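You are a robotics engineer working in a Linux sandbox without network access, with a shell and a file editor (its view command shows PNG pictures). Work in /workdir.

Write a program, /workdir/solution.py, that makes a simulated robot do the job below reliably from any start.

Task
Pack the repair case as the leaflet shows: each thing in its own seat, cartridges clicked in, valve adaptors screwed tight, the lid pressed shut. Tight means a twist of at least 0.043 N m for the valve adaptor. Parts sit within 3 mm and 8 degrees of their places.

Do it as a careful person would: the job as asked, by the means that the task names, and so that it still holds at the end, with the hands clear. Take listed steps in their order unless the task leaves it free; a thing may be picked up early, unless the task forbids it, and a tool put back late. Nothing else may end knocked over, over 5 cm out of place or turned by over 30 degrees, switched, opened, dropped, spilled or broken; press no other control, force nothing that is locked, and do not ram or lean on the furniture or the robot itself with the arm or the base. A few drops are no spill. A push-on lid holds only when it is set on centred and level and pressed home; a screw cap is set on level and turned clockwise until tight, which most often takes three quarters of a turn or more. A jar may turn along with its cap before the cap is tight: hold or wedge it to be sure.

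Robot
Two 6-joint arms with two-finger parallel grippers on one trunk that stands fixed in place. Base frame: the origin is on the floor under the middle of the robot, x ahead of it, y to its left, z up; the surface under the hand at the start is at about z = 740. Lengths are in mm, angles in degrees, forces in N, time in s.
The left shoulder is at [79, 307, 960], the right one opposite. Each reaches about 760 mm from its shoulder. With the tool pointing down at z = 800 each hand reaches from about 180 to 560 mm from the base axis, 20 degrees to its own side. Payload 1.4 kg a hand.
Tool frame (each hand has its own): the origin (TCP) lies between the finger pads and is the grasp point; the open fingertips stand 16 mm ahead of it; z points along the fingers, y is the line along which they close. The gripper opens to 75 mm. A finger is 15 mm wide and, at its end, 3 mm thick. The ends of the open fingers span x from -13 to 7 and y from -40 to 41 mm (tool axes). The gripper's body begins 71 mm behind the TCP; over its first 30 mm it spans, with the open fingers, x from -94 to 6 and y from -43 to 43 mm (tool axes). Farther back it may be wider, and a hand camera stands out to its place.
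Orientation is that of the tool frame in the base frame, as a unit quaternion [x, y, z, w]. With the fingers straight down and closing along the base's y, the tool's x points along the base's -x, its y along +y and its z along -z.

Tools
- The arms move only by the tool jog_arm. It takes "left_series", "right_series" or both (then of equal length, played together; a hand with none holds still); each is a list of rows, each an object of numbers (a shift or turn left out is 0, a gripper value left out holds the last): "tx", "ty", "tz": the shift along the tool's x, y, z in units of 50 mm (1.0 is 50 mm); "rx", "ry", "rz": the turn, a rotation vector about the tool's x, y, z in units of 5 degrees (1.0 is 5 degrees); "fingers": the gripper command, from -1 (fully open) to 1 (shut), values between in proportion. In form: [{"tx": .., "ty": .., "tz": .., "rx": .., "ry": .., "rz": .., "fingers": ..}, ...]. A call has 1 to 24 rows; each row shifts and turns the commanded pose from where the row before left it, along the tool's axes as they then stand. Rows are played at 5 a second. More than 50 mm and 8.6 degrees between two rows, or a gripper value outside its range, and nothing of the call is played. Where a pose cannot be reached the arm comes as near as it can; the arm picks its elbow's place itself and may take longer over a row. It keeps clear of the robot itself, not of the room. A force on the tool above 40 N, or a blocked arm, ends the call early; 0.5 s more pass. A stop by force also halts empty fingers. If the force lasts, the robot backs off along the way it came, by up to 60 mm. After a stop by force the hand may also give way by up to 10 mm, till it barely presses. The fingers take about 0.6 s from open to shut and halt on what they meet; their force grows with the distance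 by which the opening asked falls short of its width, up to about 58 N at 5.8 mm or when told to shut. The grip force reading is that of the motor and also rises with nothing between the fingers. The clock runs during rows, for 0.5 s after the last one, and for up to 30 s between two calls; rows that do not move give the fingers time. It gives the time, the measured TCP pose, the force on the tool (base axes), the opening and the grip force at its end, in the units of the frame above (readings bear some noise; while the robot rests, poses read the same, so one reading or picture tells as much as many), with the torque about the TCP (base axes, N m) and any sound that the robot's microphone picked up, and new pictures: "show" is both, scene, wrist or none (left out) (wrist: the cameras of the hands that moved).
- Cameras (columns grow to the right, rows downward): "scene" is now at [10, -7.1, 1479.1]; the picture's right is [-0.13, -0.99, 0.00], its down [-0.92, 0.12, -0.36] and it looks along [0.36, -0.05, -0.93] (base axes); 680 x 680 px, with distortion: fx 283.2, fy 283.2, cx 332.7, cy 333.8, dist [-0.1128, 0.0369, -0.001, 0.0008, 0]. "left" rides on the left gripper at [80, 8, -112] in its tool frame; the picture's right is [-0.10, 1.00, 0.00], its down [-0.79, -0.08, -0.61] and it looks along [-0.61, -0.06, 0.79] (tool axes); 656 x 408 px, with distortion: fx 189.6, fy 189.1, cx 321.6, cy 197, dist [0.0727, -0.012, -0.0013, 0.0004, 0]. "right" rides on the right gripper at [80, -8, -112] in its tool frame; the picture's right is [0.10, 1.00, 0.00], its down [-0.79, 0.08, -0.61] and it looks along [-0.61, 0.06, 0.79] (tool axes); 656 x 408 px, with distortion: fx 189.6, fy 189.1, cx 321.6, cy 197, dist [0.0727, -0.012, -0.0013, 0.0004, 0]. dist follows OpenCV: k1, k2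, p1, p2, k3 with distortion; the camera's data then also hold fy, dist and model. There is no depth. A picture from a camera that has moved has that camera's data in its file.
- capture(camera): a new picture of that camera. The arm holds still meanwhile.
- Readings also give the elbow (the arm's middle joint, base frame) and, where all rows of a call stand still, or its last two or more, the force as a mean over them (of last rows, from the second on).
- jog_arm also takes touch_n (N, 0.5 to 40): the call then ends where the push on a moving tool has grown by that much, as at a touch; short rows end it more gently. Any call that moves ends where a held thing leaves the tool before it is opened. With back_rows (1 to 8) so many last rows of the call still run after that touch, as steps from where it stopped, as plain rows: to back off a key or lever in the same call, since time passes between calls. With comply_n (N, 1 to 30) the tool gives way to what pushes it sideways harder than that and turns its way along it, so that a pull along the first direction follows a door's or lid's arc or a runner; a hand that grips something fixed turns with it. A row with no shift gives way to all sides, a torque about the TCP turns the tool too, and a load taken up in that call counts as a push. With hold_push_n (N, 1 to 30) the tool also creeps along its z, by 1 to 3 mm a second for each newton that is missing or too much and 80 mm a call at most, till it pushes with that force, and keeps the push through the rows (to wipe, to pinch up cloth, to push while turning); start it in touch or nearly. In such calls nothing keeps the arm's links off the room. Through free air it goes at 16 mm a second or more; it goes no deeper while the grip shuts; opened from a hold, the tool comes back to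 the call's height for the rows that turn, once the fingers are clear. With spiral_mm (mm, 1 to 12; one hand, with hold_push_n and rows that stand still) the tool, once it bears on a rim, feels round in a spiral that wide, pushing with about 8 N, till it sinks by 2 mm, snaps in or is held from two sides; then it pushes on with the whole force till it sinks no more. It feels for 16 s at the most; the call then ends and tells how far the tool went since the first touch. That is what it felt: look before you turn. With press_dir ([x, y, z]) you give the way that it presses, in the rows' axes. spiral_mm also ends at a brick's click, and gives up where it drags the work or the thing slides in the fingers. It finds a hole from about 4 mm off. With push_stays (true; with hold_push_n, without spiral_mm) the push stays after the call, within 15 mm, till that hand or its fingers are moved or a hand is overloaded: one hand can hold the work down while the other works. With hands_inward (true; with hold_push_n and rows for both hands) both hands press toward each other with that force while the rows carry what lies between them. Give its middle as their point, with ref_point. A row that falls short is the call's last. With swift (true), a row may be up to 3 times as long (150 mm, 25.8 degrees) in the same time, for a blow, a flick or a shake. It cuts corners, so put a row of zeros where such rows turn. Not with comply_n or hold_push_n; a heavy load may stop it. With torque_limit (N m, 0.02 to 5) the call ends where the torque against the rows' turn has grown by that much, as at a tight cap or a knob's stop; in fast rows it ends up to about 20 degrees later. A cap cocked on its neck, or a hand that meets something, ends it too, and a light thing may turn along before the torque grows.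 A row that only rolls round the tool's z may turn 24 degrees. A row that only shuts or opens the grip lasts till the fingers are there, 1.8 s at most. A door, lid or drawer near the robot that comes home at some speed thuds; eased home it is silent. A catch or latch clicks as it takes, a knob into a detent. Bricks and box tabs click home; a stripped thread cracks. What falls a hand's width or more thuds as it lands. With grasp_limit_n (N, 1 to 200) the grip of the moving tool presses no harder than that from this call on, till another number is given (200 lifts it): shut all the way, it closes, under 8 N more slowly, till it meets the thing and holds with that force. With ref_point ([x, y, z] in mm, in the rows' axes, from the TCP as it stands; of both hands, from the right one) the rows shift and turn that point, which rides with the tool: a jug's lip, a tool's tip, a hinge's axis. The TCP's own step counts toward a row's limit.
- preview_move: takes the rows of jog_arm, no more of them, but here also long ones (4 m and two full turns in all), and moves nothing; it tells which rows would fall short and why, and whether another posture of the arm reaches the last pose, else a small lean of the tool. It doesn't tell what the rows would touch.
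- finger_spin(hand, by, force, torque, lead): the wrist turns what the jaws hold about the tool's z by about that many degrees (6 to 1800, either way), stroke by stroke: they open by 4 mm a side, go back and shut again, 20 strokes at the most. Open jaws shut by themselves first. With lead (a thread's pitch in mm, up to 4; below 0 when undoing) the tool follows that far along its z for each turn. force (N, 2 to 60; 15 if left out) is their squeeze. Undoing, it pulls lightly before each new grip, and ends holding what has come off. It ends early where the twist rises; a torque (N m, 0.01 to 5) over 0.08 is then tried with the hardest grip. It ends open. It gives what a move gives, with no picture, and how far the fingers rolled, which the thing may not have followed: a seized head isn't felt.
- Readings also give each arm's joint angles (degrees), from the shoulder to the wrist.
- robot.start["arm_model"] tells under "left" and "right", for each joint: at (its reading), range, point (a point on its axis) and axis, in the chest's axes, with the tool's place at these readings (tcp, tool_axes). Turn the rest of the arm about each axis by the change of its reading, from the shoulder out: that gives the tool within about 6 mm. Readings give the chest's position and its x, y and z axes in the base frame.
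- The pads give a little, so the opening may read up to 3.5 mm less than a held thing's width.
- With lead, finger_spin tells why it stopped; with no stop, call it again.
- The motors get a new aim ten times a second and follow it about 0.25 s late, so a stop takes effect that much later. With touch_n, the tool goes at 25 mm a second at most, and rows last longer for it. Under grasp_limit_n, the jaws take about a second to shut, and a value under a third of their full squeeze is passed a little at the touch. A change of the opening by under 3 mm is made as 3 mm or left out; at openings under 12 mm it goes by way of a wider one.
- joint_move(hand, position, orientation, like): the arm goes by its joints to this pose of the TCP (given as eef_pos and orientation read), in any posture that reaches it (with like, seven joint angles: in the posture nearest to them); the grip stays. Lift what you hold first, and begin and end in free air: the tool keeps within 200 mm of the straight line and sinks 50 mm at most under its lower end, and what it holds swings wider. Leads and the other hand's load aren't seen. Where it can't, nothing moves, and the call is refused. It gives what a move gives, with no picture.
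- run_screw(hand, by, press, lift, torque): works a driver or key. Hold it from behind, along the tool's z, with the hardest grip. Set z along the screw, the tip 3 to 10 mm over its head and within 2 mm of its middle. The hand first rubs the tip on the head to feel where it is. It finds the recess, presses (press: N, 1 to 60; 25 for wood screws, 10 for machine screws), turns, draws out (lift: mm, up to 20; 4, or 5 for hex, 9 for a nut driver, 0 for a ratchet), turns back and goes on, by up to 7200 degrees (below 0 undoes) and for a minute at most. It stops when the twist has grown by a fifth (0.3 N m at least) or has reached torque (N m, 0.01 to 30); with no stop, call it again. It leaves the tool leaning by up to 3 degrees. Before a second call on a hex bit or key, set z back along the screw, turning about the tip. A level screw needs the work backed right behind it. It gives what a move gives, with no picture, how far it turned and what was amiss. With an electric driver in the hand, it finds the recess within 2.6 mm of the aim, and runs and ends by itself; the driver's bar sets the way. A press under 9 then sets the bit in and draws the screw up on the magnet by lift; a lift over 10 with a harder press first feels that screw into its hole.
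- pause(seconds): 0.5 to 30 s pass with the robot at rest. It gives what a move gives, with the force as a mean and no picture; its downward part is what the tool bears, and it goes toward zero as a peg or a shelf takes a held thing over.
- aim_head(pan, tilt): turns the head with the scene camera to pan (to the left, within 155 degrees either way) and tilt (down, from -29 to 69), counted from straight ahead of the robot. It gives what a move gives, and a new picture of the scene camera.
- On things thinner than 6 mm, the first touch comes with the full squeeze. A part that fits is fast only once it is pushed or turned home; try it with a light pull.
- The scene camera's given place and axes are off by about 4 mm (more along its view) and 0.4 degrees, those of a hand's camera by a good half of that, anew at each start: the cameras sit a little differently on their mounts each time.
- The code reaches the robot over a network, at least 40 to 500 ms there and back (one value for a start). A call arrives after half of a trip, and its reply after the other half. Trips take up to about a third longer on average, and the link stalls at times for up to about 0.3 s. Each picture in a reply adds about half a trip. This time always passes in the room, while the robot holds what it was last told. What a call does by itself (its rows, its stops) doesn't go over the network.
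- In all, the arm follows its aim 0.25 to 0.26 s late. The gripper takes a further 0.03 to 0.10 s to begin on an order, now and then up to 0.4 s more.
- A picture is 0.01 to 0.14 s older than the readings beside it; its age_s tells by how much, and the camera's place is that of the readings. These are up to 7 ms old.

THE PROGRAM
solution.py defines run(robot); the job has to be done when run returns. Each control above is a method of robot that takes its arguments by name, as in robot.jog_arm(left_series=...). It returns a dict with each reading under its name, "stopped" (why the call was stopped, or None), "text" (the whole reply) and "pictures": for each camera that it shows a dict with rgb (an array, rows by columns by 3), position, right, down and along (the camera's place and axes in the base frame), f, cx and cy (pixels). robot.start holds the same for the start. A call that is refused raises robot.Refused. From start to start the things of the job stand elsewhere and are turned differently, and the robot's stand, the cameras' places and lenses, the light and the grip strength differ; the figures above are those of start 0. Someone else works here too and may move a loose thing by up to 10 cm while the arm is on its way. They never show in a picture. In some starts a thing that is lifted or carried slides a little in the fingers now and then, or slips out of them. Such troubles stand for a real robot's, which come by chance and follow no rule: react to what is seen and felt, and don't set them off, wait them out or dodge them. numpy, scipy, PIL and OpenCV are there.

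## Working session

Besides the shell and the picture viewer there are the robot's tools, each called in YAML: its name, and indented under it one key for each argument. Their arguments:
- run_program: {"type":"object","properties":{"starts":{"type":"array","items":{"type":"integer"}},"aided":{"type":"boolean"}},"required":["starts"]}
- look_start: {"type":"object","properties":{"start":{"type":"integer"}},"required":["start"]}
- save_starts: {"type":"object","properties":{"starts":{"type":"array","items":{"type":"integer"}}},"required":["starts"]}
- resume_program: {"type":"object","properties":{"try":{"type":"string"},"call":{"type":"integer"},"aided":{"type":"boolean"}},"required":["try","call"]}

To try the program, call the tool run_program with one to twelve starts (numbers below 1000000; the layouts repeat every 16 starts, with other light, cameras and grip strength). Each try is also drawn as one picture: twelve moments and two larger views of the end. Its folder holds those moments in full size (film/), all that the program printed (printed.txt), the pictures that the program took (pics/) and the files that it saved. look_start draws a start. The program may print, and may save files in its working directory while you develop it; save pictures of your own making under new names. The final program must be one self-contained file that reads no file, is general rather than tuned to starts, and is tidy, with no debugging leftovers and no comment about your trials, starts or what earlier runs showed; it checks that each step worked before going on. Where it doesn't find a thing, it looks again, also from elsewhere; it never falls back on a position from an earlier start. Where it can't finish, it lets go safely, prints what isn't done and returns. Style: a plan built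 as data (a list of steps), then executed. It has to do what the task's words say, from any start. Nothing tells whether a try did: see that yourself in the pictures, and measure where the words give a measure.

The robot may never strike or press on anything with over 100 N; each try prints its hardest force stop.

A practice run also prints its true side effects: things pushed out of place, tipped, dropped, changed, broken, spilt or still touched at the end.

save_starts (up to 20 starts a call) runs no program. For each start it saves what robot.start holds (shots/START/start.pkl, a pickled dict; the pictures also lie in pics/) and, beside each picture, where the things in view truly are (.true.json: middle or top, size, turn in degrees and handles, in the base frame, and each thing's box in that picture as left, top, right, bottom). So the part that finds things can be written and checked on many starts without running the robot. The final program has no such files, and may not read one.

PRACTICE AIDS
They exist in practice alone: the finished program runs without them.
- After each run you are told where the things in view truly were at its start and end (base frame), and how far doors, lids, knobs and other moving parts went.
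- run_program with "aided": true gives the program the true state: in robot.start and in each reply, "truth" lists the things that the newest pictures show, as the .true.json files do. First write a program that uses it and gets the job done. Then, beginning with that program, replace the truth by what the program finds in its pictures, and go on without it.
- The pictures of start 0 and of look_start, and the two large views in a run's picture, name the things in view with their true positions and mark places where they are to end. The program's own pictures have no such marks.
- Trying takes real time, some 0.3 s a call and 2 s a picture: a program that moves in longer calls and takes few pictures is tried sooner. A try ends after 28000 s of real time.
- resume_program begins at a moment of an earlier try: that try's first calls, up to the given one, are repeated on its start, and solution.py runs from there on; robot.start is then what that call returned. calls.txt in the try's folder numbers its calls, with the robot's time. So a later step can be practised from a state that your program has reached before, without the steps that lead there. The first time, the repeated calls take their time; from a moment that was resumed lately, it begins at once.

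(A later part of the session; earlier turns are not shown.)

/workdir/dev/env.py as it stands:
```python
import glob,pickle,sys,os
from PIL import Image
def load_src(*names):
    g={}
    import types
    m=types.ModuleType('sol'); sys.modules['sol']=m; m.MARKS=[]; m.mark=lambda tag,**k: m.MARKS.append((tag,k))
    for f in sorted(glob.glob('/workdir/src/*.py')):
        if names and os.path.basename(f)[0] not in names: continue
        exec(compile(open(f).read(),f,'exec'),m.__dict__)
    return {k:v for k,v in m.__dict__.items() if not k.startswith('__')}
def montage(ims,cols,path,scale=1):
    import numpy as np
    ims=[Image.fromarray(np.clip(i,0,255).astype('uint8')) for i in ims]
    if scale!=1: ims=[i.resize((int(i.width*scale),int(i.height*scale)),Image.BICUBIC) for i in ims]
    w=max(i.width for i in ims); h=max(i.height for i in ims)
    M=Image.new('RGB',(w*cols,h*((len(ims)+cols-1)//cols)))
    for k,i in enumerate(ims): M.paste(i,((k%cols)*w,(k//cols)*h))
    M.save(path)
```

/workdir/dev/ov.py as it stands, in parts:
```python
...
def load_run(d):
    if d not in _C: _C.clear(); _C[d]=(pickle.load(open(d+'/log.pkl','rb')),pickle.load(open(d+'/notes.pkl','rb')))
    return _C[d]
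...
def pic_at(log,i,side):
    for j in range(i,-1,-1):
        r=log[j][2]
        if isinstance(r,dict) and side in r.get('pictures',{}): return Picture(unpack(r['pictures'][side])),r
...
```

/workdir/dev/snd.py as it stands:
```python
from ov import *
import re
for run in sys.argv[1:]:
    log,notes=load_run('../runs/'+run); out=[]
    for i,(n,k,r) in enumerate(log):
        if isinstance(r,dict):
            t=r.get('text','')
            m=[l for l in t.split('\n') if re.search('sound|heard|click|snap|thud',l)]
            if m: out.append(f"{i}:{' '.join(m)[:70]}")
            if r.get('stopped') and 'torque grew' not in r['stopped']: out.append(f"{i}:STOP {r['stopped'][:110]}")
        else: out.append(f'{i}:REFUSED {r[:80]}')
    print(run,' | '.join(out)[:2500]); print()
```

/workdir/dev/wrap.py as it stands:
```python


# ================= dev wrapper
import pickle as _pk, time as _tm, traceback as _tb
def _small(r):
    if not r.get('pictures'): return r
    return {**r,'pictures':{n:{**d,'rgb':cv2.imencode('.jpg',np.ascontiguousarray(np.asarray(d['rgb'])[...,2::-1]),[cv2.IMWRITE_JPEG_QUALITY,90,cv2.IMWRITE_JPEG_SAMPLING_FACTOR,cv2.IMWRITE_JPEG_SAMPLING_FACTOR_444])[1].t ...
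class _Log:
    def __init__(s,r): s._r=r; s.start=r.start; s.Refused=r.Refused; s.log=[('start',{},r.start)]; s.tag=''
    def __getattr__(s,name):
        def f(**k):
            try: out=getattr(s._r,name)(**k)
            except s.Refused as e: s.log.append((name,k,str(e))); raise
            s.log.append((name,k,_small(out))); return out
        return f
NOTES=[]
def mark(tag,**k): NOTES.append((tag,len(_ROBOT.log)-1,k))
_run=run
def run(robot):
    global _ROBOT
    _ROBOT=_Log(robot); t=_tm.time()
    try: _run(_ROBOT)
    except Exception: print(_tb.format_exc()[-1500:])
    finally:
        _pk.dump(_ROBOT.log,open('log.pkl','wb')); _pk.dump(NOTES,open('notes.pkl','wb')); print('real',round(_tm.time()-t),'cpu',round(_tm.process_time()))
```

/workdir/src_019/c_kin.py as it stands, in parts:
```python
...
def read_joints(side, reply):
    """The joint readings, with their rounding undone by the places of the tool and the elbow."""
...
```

View /workdir/runs/023_start0/film.png

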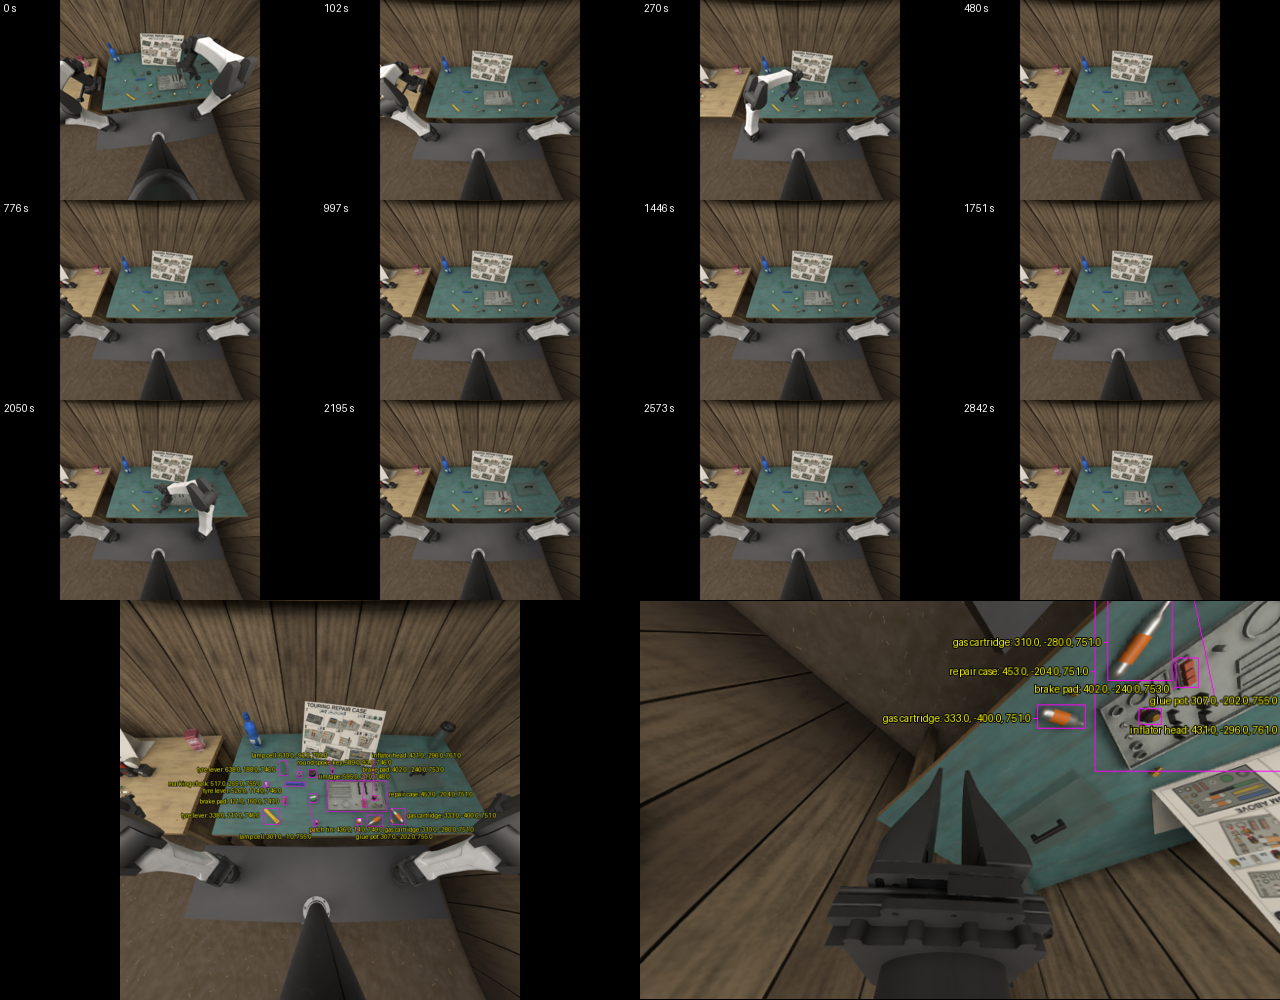

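```bash
cd /workdir/dev; python3 show.py ../runs/023_start0 near -q 2>&1 | sed 's/| pull/\npull/g; s/| plan/\nplan/g; s/joints=[-0-9. ]*//g' | cut -c1-330 | head -40; python3 snd.py ../runs/023_start0 | sed 's/ | /\n/g' | cut -c1-260 | head -8
```

```text
begin61 kind=near lid 
pull61 kind=lid cost=11.0 tilt=.0 way=-66 61 elbow=41 | pin67 rise=3.7 | pin69 rise=-.8 | rest72 off=9.1 -3.5 13.9 kind=lid score=1.0 
pulled74 off=77 -65 18.6 kind=lid score=1.0 | trouble78 why=the arm was stopped | trouble83 why=the arm was stopped | trouble88 why=the arm was stopped | follow95 score=.9 change=-.1 1.7 -.0 .0 .0 .2 
pull116 kind=lid cost=11.0 tilt=.0 way=-66 61 elbow=41 | pin123 rise=3.5 | pin125 rise=-.2 | rest128 off=4.1 -1.8 8.5 kind=lid score=1.0 
pulled131 off=9.5 -6.5 8.7 kind=lid score=1.0 | follow134 score=.9 change=.0 -.0 -.0 .0 .0 .0 
pull157 kind=lid cost=9.7 tilt=.0 way=-66 61 elbow=51 | pin164 rise=1.0 | pin166 rise=-1.1 | rest169 off=3.8 -2.7 8.3 kind=lid score=1.0 
pulled172 off=10.1 -7.7 8.2 kind=lid score=1.0 | follow175 score=.9 change=.0 .0 -.0 .0 .0 -.0 
pull198 kind=lid cost=10.3 tilt=.0 way=-42 79 elbow=49 | pin204 rise=-.4 | pin206 rise=-.8 | rest209 off=3.6 -1.2 7.1 kind=lid score=1.0 
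pulled212 off=7.3 -7.2 7.0 kind=lid score=1.0 | follow215 score=.9 change=.0 -.0 -.0 .0 .0 .0 
pull236 kind=lid cost=11.1 tilt=.0 way=-37 34 elbow=58 | pin242 rise=.8 | pin244 rise=-.5 | rest247 off=3.1 -1.6 7.4 kind=lid score=1.0 
pulled249 off=10.8 -6.7 7.4 kind=lid score=1.0 | follow252 score=.9 change=-.0 -.0 -.0 .0 .0 -.0 
pull275 kind=lid cost=11.0 tilt=.0 way=-37 33 elbow=58 | pin281 rise=.7 | pin283 rise=-.4 | rest288 off=3.7 -.2 7.7 kind=lid score=1.0 
pulled290 off=10.1 -5.6 7.6 kind=lid score=1.0 | follow293 score=.9 change=-.0 -.0 -.0 .0 .0 -.0 | trouble314 why=still far | follow318 score=.9 change=-.0 -.0 -.0 .0 .0 .0 
pull341 kind=lid cost=10.5 tilt=.0 way=-37 34 elbow=61 | pin347 rise=3.2 | pin349 rise=-.8 | rest352 off=2.8 -2.7 7.6 kind=lid score=1.0 
pulled354 off=9.7 -7.4 7.5 kind=lid score=1.0 | follow357 score=.9 change=.0 .1 -.0 .0 .0 .0 
pull380 kind=lid cost=10.1 tilt=.0 way=-37 34 elbow=63 | pin386 rise=.4 | pin388 rise=-.4 | rest392 off=2.6 -1.7 7.5 kind=lid score=1.0 
pulled394 off=10.4 -6.8 7.7 kind=lid score=1.0 | follow397 score=.9 change=.0 -.0 -.0 .0 .0 .0 
pull420 kind=lid cost=9.6 tilt=.0 way=-37 34 elbow=66 | pin426 rise=.6 | pin428 rise=-.4 | rest431 off=3.3 -2.0 7.8 kind=lid score=1.0 
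pulled433 off=11.0 -7.4 7.9 kind=lid score=1.0 | follow436 score=.8 change=-.1 -.0 -.0 .0 .0 -.0 
pull459 kind=lid cost=9.1 tilt=.0 way=-37 34 elbow=69 | pin465 rise=.8 | pin467 rise=-.6 | rest470 off=3.7 -2.9 7.9 kind=lid score=1.0 
pulled472 off=10.5 -7.8 8.1 kind=lid score=1.0 | follow475 score=.8 change=.0 .0 -.0 .0 .0 .0 
pull498 kind=lid cost=9.1 tilt=.0 way=-37 34 elbow=69 | pin504 rise=-.2 | pin506 rise=-.1 | rest509 off=3.9 -1.5 7.7 kind=lid score=1.0 
pulled511 off=11.1 -6.7 7.9 kind=lid score=1.0 | follow514 score=.9 change=-.1 -.0 -.0 .0 .0 .0 | trouble537 why=still far | follow541 score=.8 change=.0 -.0 .0 .0 .0 -.0 
pull564 kind=lid cost=9.3 tilt=.0 way=-23 45 elbow=72 | pin570 rise=3.2 | pin572 rise=-.6 | rest575 off=4.1 -1.6 7.6 kind=lid score=1.0 
pulled577 off=8.5 -8.8 7.8 kind=lid score=1.0 | follow580 score=.8 change=.0 .0 -.0 .0 .0 .0 
pull603 kind=lid cost=8.9 tilt=.0 way=-23 45 elbow=74 | pin609 rise=.9 | pin611 rise=-.7 | rest614 off=4.0 -1.2 8.0 kind=lid score=1.0 
pulled616 off=7.7 -7.5 8.1 kind=lid score=1.0 | follow619 score=.8 change=.0 -.0 .0 .0 .0 .0 
pull642 kind=lid cost=11.2 tilt=.0 way=-130 6.8 elbow=56 
plan642 kind=cartridge cost=10.7 side=right tilt=.0 
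plan658 kind=cartridge cost=11.3 side=right tilt=.0 | pin683 rise=2.5 | pin685 rise=-.0 | rest689 off=2.6 -1.0 10.1 kind=lid score=1.0 
pulled692 off=-6.1 7.3 -3.6 kind=lid score=1.0 | follow695 score=.9 change=-.0 .0 .0 .0 .0 .0 | 
../runs/023_start0 73:STOP stopped in row 2 (right hand): the force on the tool passed its limit at 40 N (the readings are from after the
76:STOP stopped in row 9 (right hand): the force on the tool passed its limit at 40 N (the readings are from after the
78:STOP stopped in row 4 (right hand): the force on the tool passed its limit at 40 N (the readings are from after the
80:STOP stopped in row 9 (right hand): the force on the tool passed its limit at 40 N (the readings are from after the
81:STOP stopped in row 9 (right hand): the force on the tool passed its limit at 40 N (the readings are from after the
83:STOP stopped in row 4 (right hand): the force on the tool passed its limit at 40 N (the readings are from after the
85:STOP stopped in row 5 (right hand): the force on the tool passed its limit at 40 N (the readings are from after the
86:STOP stopped in row 5 (right hand): the force on the tool passed its limit at 40 N (the readings are from after the
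```

```bash
cd /workdir/dev; python3 - <<'EOF'
from ov import *
L,N=load_run('../runs/023_start0')
for i in list(range(63,94))+list(range(126,133)):
    n,k,r=L[i]
    print(i,n,len(k.get('right_series',[])),np.array(r['right_eef_pos']),np.array(r['right_ft_force']),np.array(r['right_moment'])*10,read_joints('right',r),str(r['stopped'])[11:18],r.get('heard') or '')
ts=[]
for i in(64,72,74,128,131):
    P,r=pic_at(L,i,'right'); ts.append(255*(P.rgb.clip(0,255)/255)**.7)
P,r=pic_at(L,96,'scene'); ts.append(cv2.resize(P.rgb[150:354,352:680],None,fx=2,fy=2))
montage(ts,2,'../v/ov.png')
EOF
```

```text
63 jog_arm 24 [ 538.4 -537.7  829.2] [-12.4   4.9  -0.5] [-0.7 -0.6 -1. ] [-21.3  67.8  34.1  75.4  91.2 -95.3]  
64 jog_arm 2 [ 537.2 -538.6  827.9] [ 8.4 -2.2  0.6] [0.6 0.5 0.3] [-21.4  68.2  33.6  75.8  91.4 -95.4]  
65 jog_arm 1 [ 537.2 -538.7  828. ] [ 6.5 -2.5  0.6] [0.8 0.7 0.5] [-21.4  68.2  33.6  75.8  91.4 -95.4]  
66 jog_arm 9 [ 539.2 -544.9  804.4] [ 8.7 -4.  -1.1] [0.5 1.4 0.2] [-21.9  66.9  41.7  67.2  91.7 -95.6]  
67 jog_arm 1 [ 539.9 -545.   804.3] [ 9.  -3.4  0.4] [ 0.5  0.9 -0.1] [-21.9  66.9  41.8  67.   91.7 -95.6]  
68 jog_arm 8 [ 537.  -544.9  798.3] [-2.9  1.8  0.5] [ 0.1 -1.3  0.5] [-21.9  66.9  43.   66.1  91.8 -95.4]  
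69 jog_arm 1 [ 537.1 -544.8  798.4] [-3.   1.5 -0.6] [-0.2 -0.4  0.3] [-21.9  66.9  43.   66.1  91.8 -95.4]  
70 jog_arm 9 [ 541.  -546.2  800.2] [-6.8  3.6  1.1] [-0.4 -0.1 -0.1] [-21.9  67.5  41.5  66.5  91.8 -95.4]  
71 jog_arm 3 [ 542.9 -546.8  803.7] [ 0.1 -0.7  0.3] [ 0.3 -0.1  0. ] [-21.9  67.3  41.1  66.5  91.9 -95.4]  
72 jog_arm 1 [ 542.8 -546.8  803.6] [-0.6  0.6 -0.5] [-0.5  0.1 -0.5] [-21.9  67.3  41.1  66.5  91.8 -95.4]  
73 jog_arm 24 [ 544.7 -546.9  808. ] [-12.3   4.9   0.8] [-0.3 -1.  -0.3] [-21.8  66.2  42.6  65.3  92.  -95.4] row 2 ( 
74 jog_arm 1 [ 543.4 -546.3  808.3] [-12.3   5.6   0.3] [-0.2 -0.7 -0.5] [-21.8  66.2  42.4  65.9  92.  -95.4]  
75 jog_arm 14 [ 532.3 -542.2  823. ] [ 9.5 -4.1 -0.7] [ 0.1  1.2 -0.1] [-21.8  69.7  31.7  77.4  92.  -95.4]  
76 jog_arm 11 [ 560.6 -553.5  813.4] [-21.    8.9   1.1] [-0.3 -3.   0.4] [-21.8  75.1  23.7  74.4  92.  -95.4] row 9 ( 
77 joint_move 0 [ 556.  -551.7  802.4] [-4.5  2.   0.5] [ 0.6  0.1 -0.3] [-21.8  75.4  25.4  73.8  92.1 -95.4]  
78 jog_arm 24 [ 553.  -550.2  798.3] [-6.2  2.9 -0.4] [ 0.5 -1.2  0.6] [-21.7  76.   25.   74.6  92.1 -95.4] row 4 ( 
79 jog_arm 1 [ 554.4 -550.9  800.4] [ 9.7 -3.4  0.8] [1.1 0.3 0.5] [-21.7  76.1  24.3  74.8  92.2 -95.4]  
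80 jog_arm 18 [ 547.  -547.3  797.4] [-0.1  0.4 -2.2] [0.1 0.4 0.2] [-21.7  75.3  26.5  75.3  92.2 -95.4] row 9 ( 
81 jog_arm 15 [ 552.7 -549.8  810.4] [ 7.2 -2.5 -0.4] [ 0.1  0.3 -0.2] [-21.7  74.2  26.   74.9  92.1 -95.4] row 9 ( 
82 joint_move 0 [ 557.7 -552.1  819.8] [-12.1   5.   -0.1] [-0.7 -0.7  0.2] [-21.7  73.   26.3  74.   92.1 -95.4]  
83 jog_arm 24 [ 550.2 -549.2  797.5] [ 7.7 -2.4 -1.4] [0.2 0.9 0.1] [-21.7  75.8  25.7  74.8  92.3 -95.4] row 4 ( 
84 jog_arm 1 [ 555.6 -551.4  800.6] [10.7 -4.2 -0.3] [0.  0.4 0.2] [-21.7  75.6  25.5  73.8  92.3 -95.4]  
85 jog_arm 17 [ 556.5 -551.6  805.7] [ 7.5 -3.6  0.4] [0.2 0.3 0.4] [-21.6  75.1  25.3  73.9  92.5 -95.4] row 5 ( 
86 jog_arm 15 [ 551.1 -549.1  799.2] [ 1.8 -0.7 -0.8] [ 0.9 -0.3  0. ] [-21.5  75.4  26.2  74.5  92.7 -95.4] row 5 ( 
87 joint_move 0 [ 556.7 -551.1  799.4] [ 9.7 -4.   1.1] [ 0.7 -0.7 -0.3] [-21.5  75.5  26.1  73.   92.7 -95.4]  
88 jog_arm 24 [ 553.3 -548.6  801. ] [ 9.2 -4.   1. ] [1.2 0.  0.2] [-21.4  75.7  25.1  74.7  92.8 -95.2] row 5 ( 
89 jog_arm 1 [ 553.6 -548.4  800.4] [10.6 -4.7  0. ] [ 1.  -0.1  0.7] [-21.3  75.4  25.9  74.1  92.8 -95.2]  
90 jog_arm 18 [ 559.7 -551.7  808.9] [-9.5  3.8 -0.9] [ 0.7 -0.3  0.4] [-21.4  74.9  25.3  73.5  92.9 -95.2] row 4 ( 
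91 jog_arm 15 [ 553.1 -548.9  799. ] [-5.7  2.1 -0.7] [ 1.  -0.3 -0.1] [-21.3  75.8  25.5  74.4  93.  -95.2] row 4 ( 
92 joint_move 0 [ 555.1 -550.   798.6] [ 6.5 -2.7  3.1] [-1.  -1.6  0.6] [-21.4  75.9  25.4  73.9  93.  -95.2]  
93 jog_arm 24 [ 191.5 -555.6 1002.9] [ 2.1 -4.5  2.2] [-1.3  0.2  0.6] [-58.4   7.9  90.5  76.8  92.  -21.4]  
126 jog_arm 9 [ 537.2 -545.9  797.4] [-2.7  2.6  2.6] [-0.3 -2.3  0.4] [-22.   66.9  43.3  65.8  91.8 -95.4]  
127 jog_arm 3 [ 537.5 -545.1  798.3] [ 2.  -0.8  0.5] [ 0.2 -0.2 -0.1] [-21.9  66.9  43.2  65.9  91.8 -95.4]  
128 jog_arm 1 [ 537.5 -545.1  798.3] [1.8 0.1 1.1] [0.1 0.4 0. ] [-21.9  66.8  43.2  65.9  91.8 -95.4]  
129 jog_arm 24 [ 475.6 -488.   796.1] [ 8.1 -4.8  0.6] [ 0.1 -0.1  0.2] [-18.1  44.5  86.2  43.8  92.  -91.3]  
130 jog_arm 2 [ 475.8 -489.1  796.5] [ 4.  -0.1 -1.2] [-0.3 -1.1  0. ] [-18.1  44.5  86.2  43.7  92.2 -91.4]  
131 jog_arm 1 [ 476.  -489.2  796.6] [ 5.6 -1.2 -0.9] [ 0.1 -0.5 -0.5] [-18.1  44.5  86.3  43.6  92.2 -91.4]  
132 jog_arm 14 [ 475.2 -488.7  837.7] [-1.6  0.7 -1.7] [-0.5 -0.2  0.3] [-18.1  40.5  83.2  50.6  92.2 -91.3]  
```

View /workdir/v/ov.png

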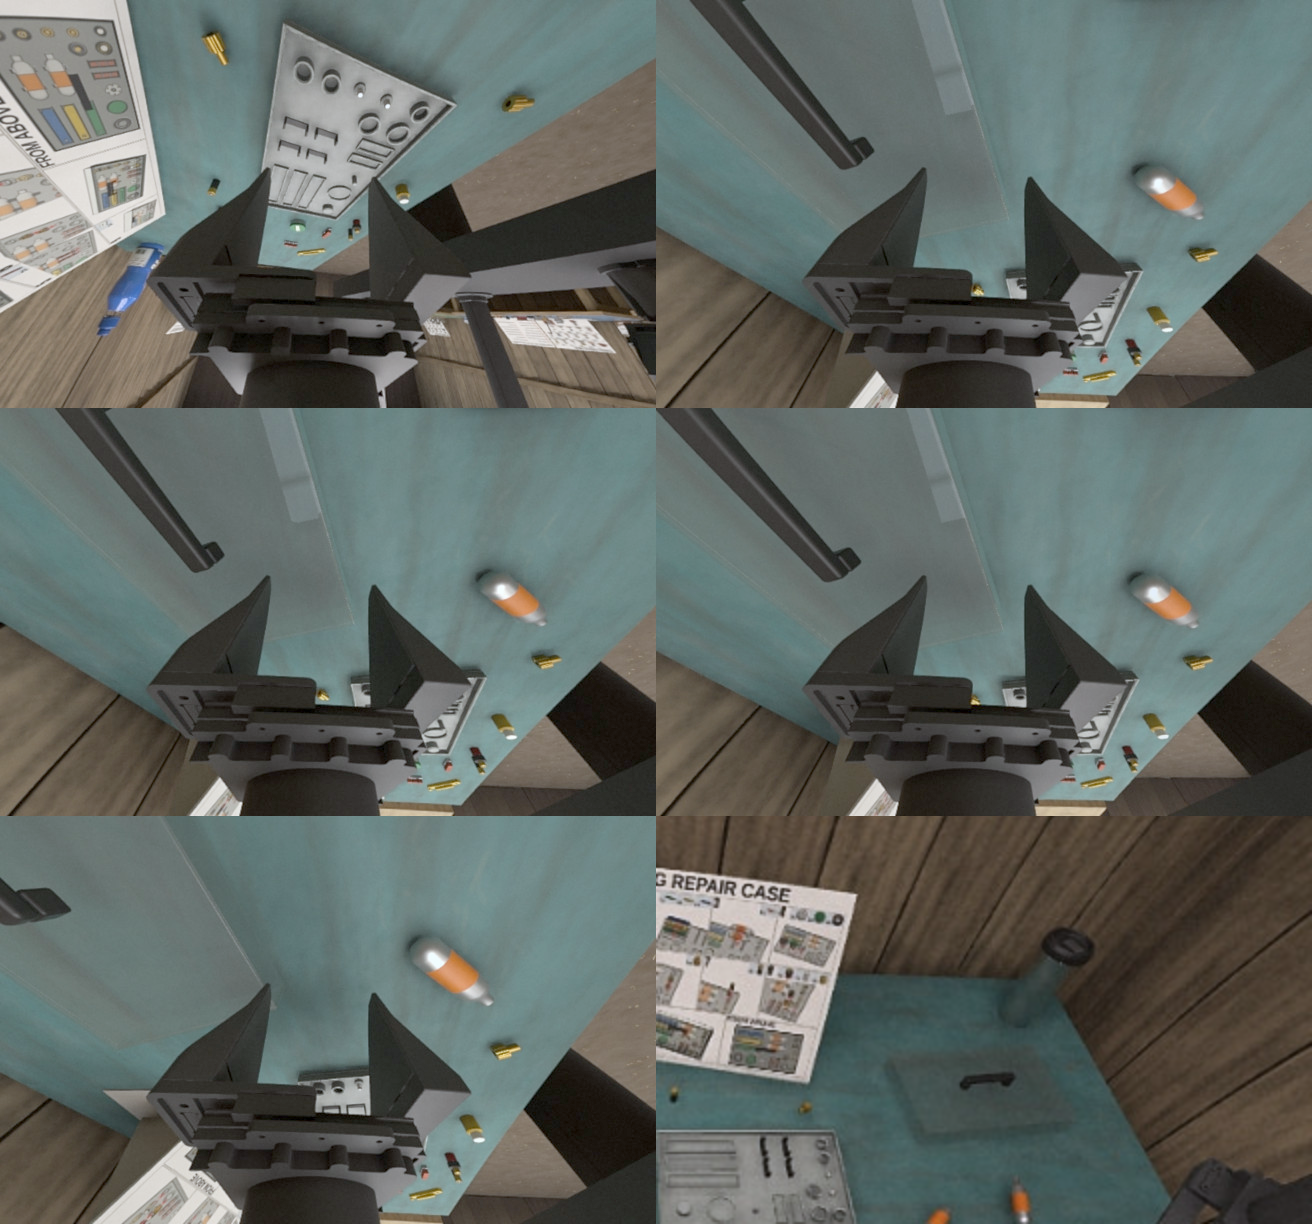

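```bash
cd /workdir; ls; wc -l src/*; cat build.sh
```

```text
build.sh
dev
pics
runs
shots
solution.py
src
src_019
start0
truths.txt
v
   101 src/a_head.py
    84 src/b_mesh.py
    66 src/c_kin.py
   149 src/d_cam.py
   135 src/e_match.py
    84 src/f_case.py
   162 src/g_parts.py
   198 src/g_search.py
   239 src/h_arm.py
    75 src/i_room.py
    61 src/j_calibrate.py
   123 src/k_grasp.py
   121 src/k_reach.py
   121 src/l_bench.py
   540 src/m_hands.py
   201 src/n_plan.py
  2460 total
#!/bin/bash
# usage: build.sh [dev files...]  (no args: final build)
cd /workdir
if [ $# -eq 0 ]; then cat src/*.py > solution.py; else cat src/*.py "$@" dev/wrap.py > solution.py; fi
python3 -c "import ast;ast.parse(open('/workdir/solution.py').read())" && wc -l solution.py
python3 dev/lint.py
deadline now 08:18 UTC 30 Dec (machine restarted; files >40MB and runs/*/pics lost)
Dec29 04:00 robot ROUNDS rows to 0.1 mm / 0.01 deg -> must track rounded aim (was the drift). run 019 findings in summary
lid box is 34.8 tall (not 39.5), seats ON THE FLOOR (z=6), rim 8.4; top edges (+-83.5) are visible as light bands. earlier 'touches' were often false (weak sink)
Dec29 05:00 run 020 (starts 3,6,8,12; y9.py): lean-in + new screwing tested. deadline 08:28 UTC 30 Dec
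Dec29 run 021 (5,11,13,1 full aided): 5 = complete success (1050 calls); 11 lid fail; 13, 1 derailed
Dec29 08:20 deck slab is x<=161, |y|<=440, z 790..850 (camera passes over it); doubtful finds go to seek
```

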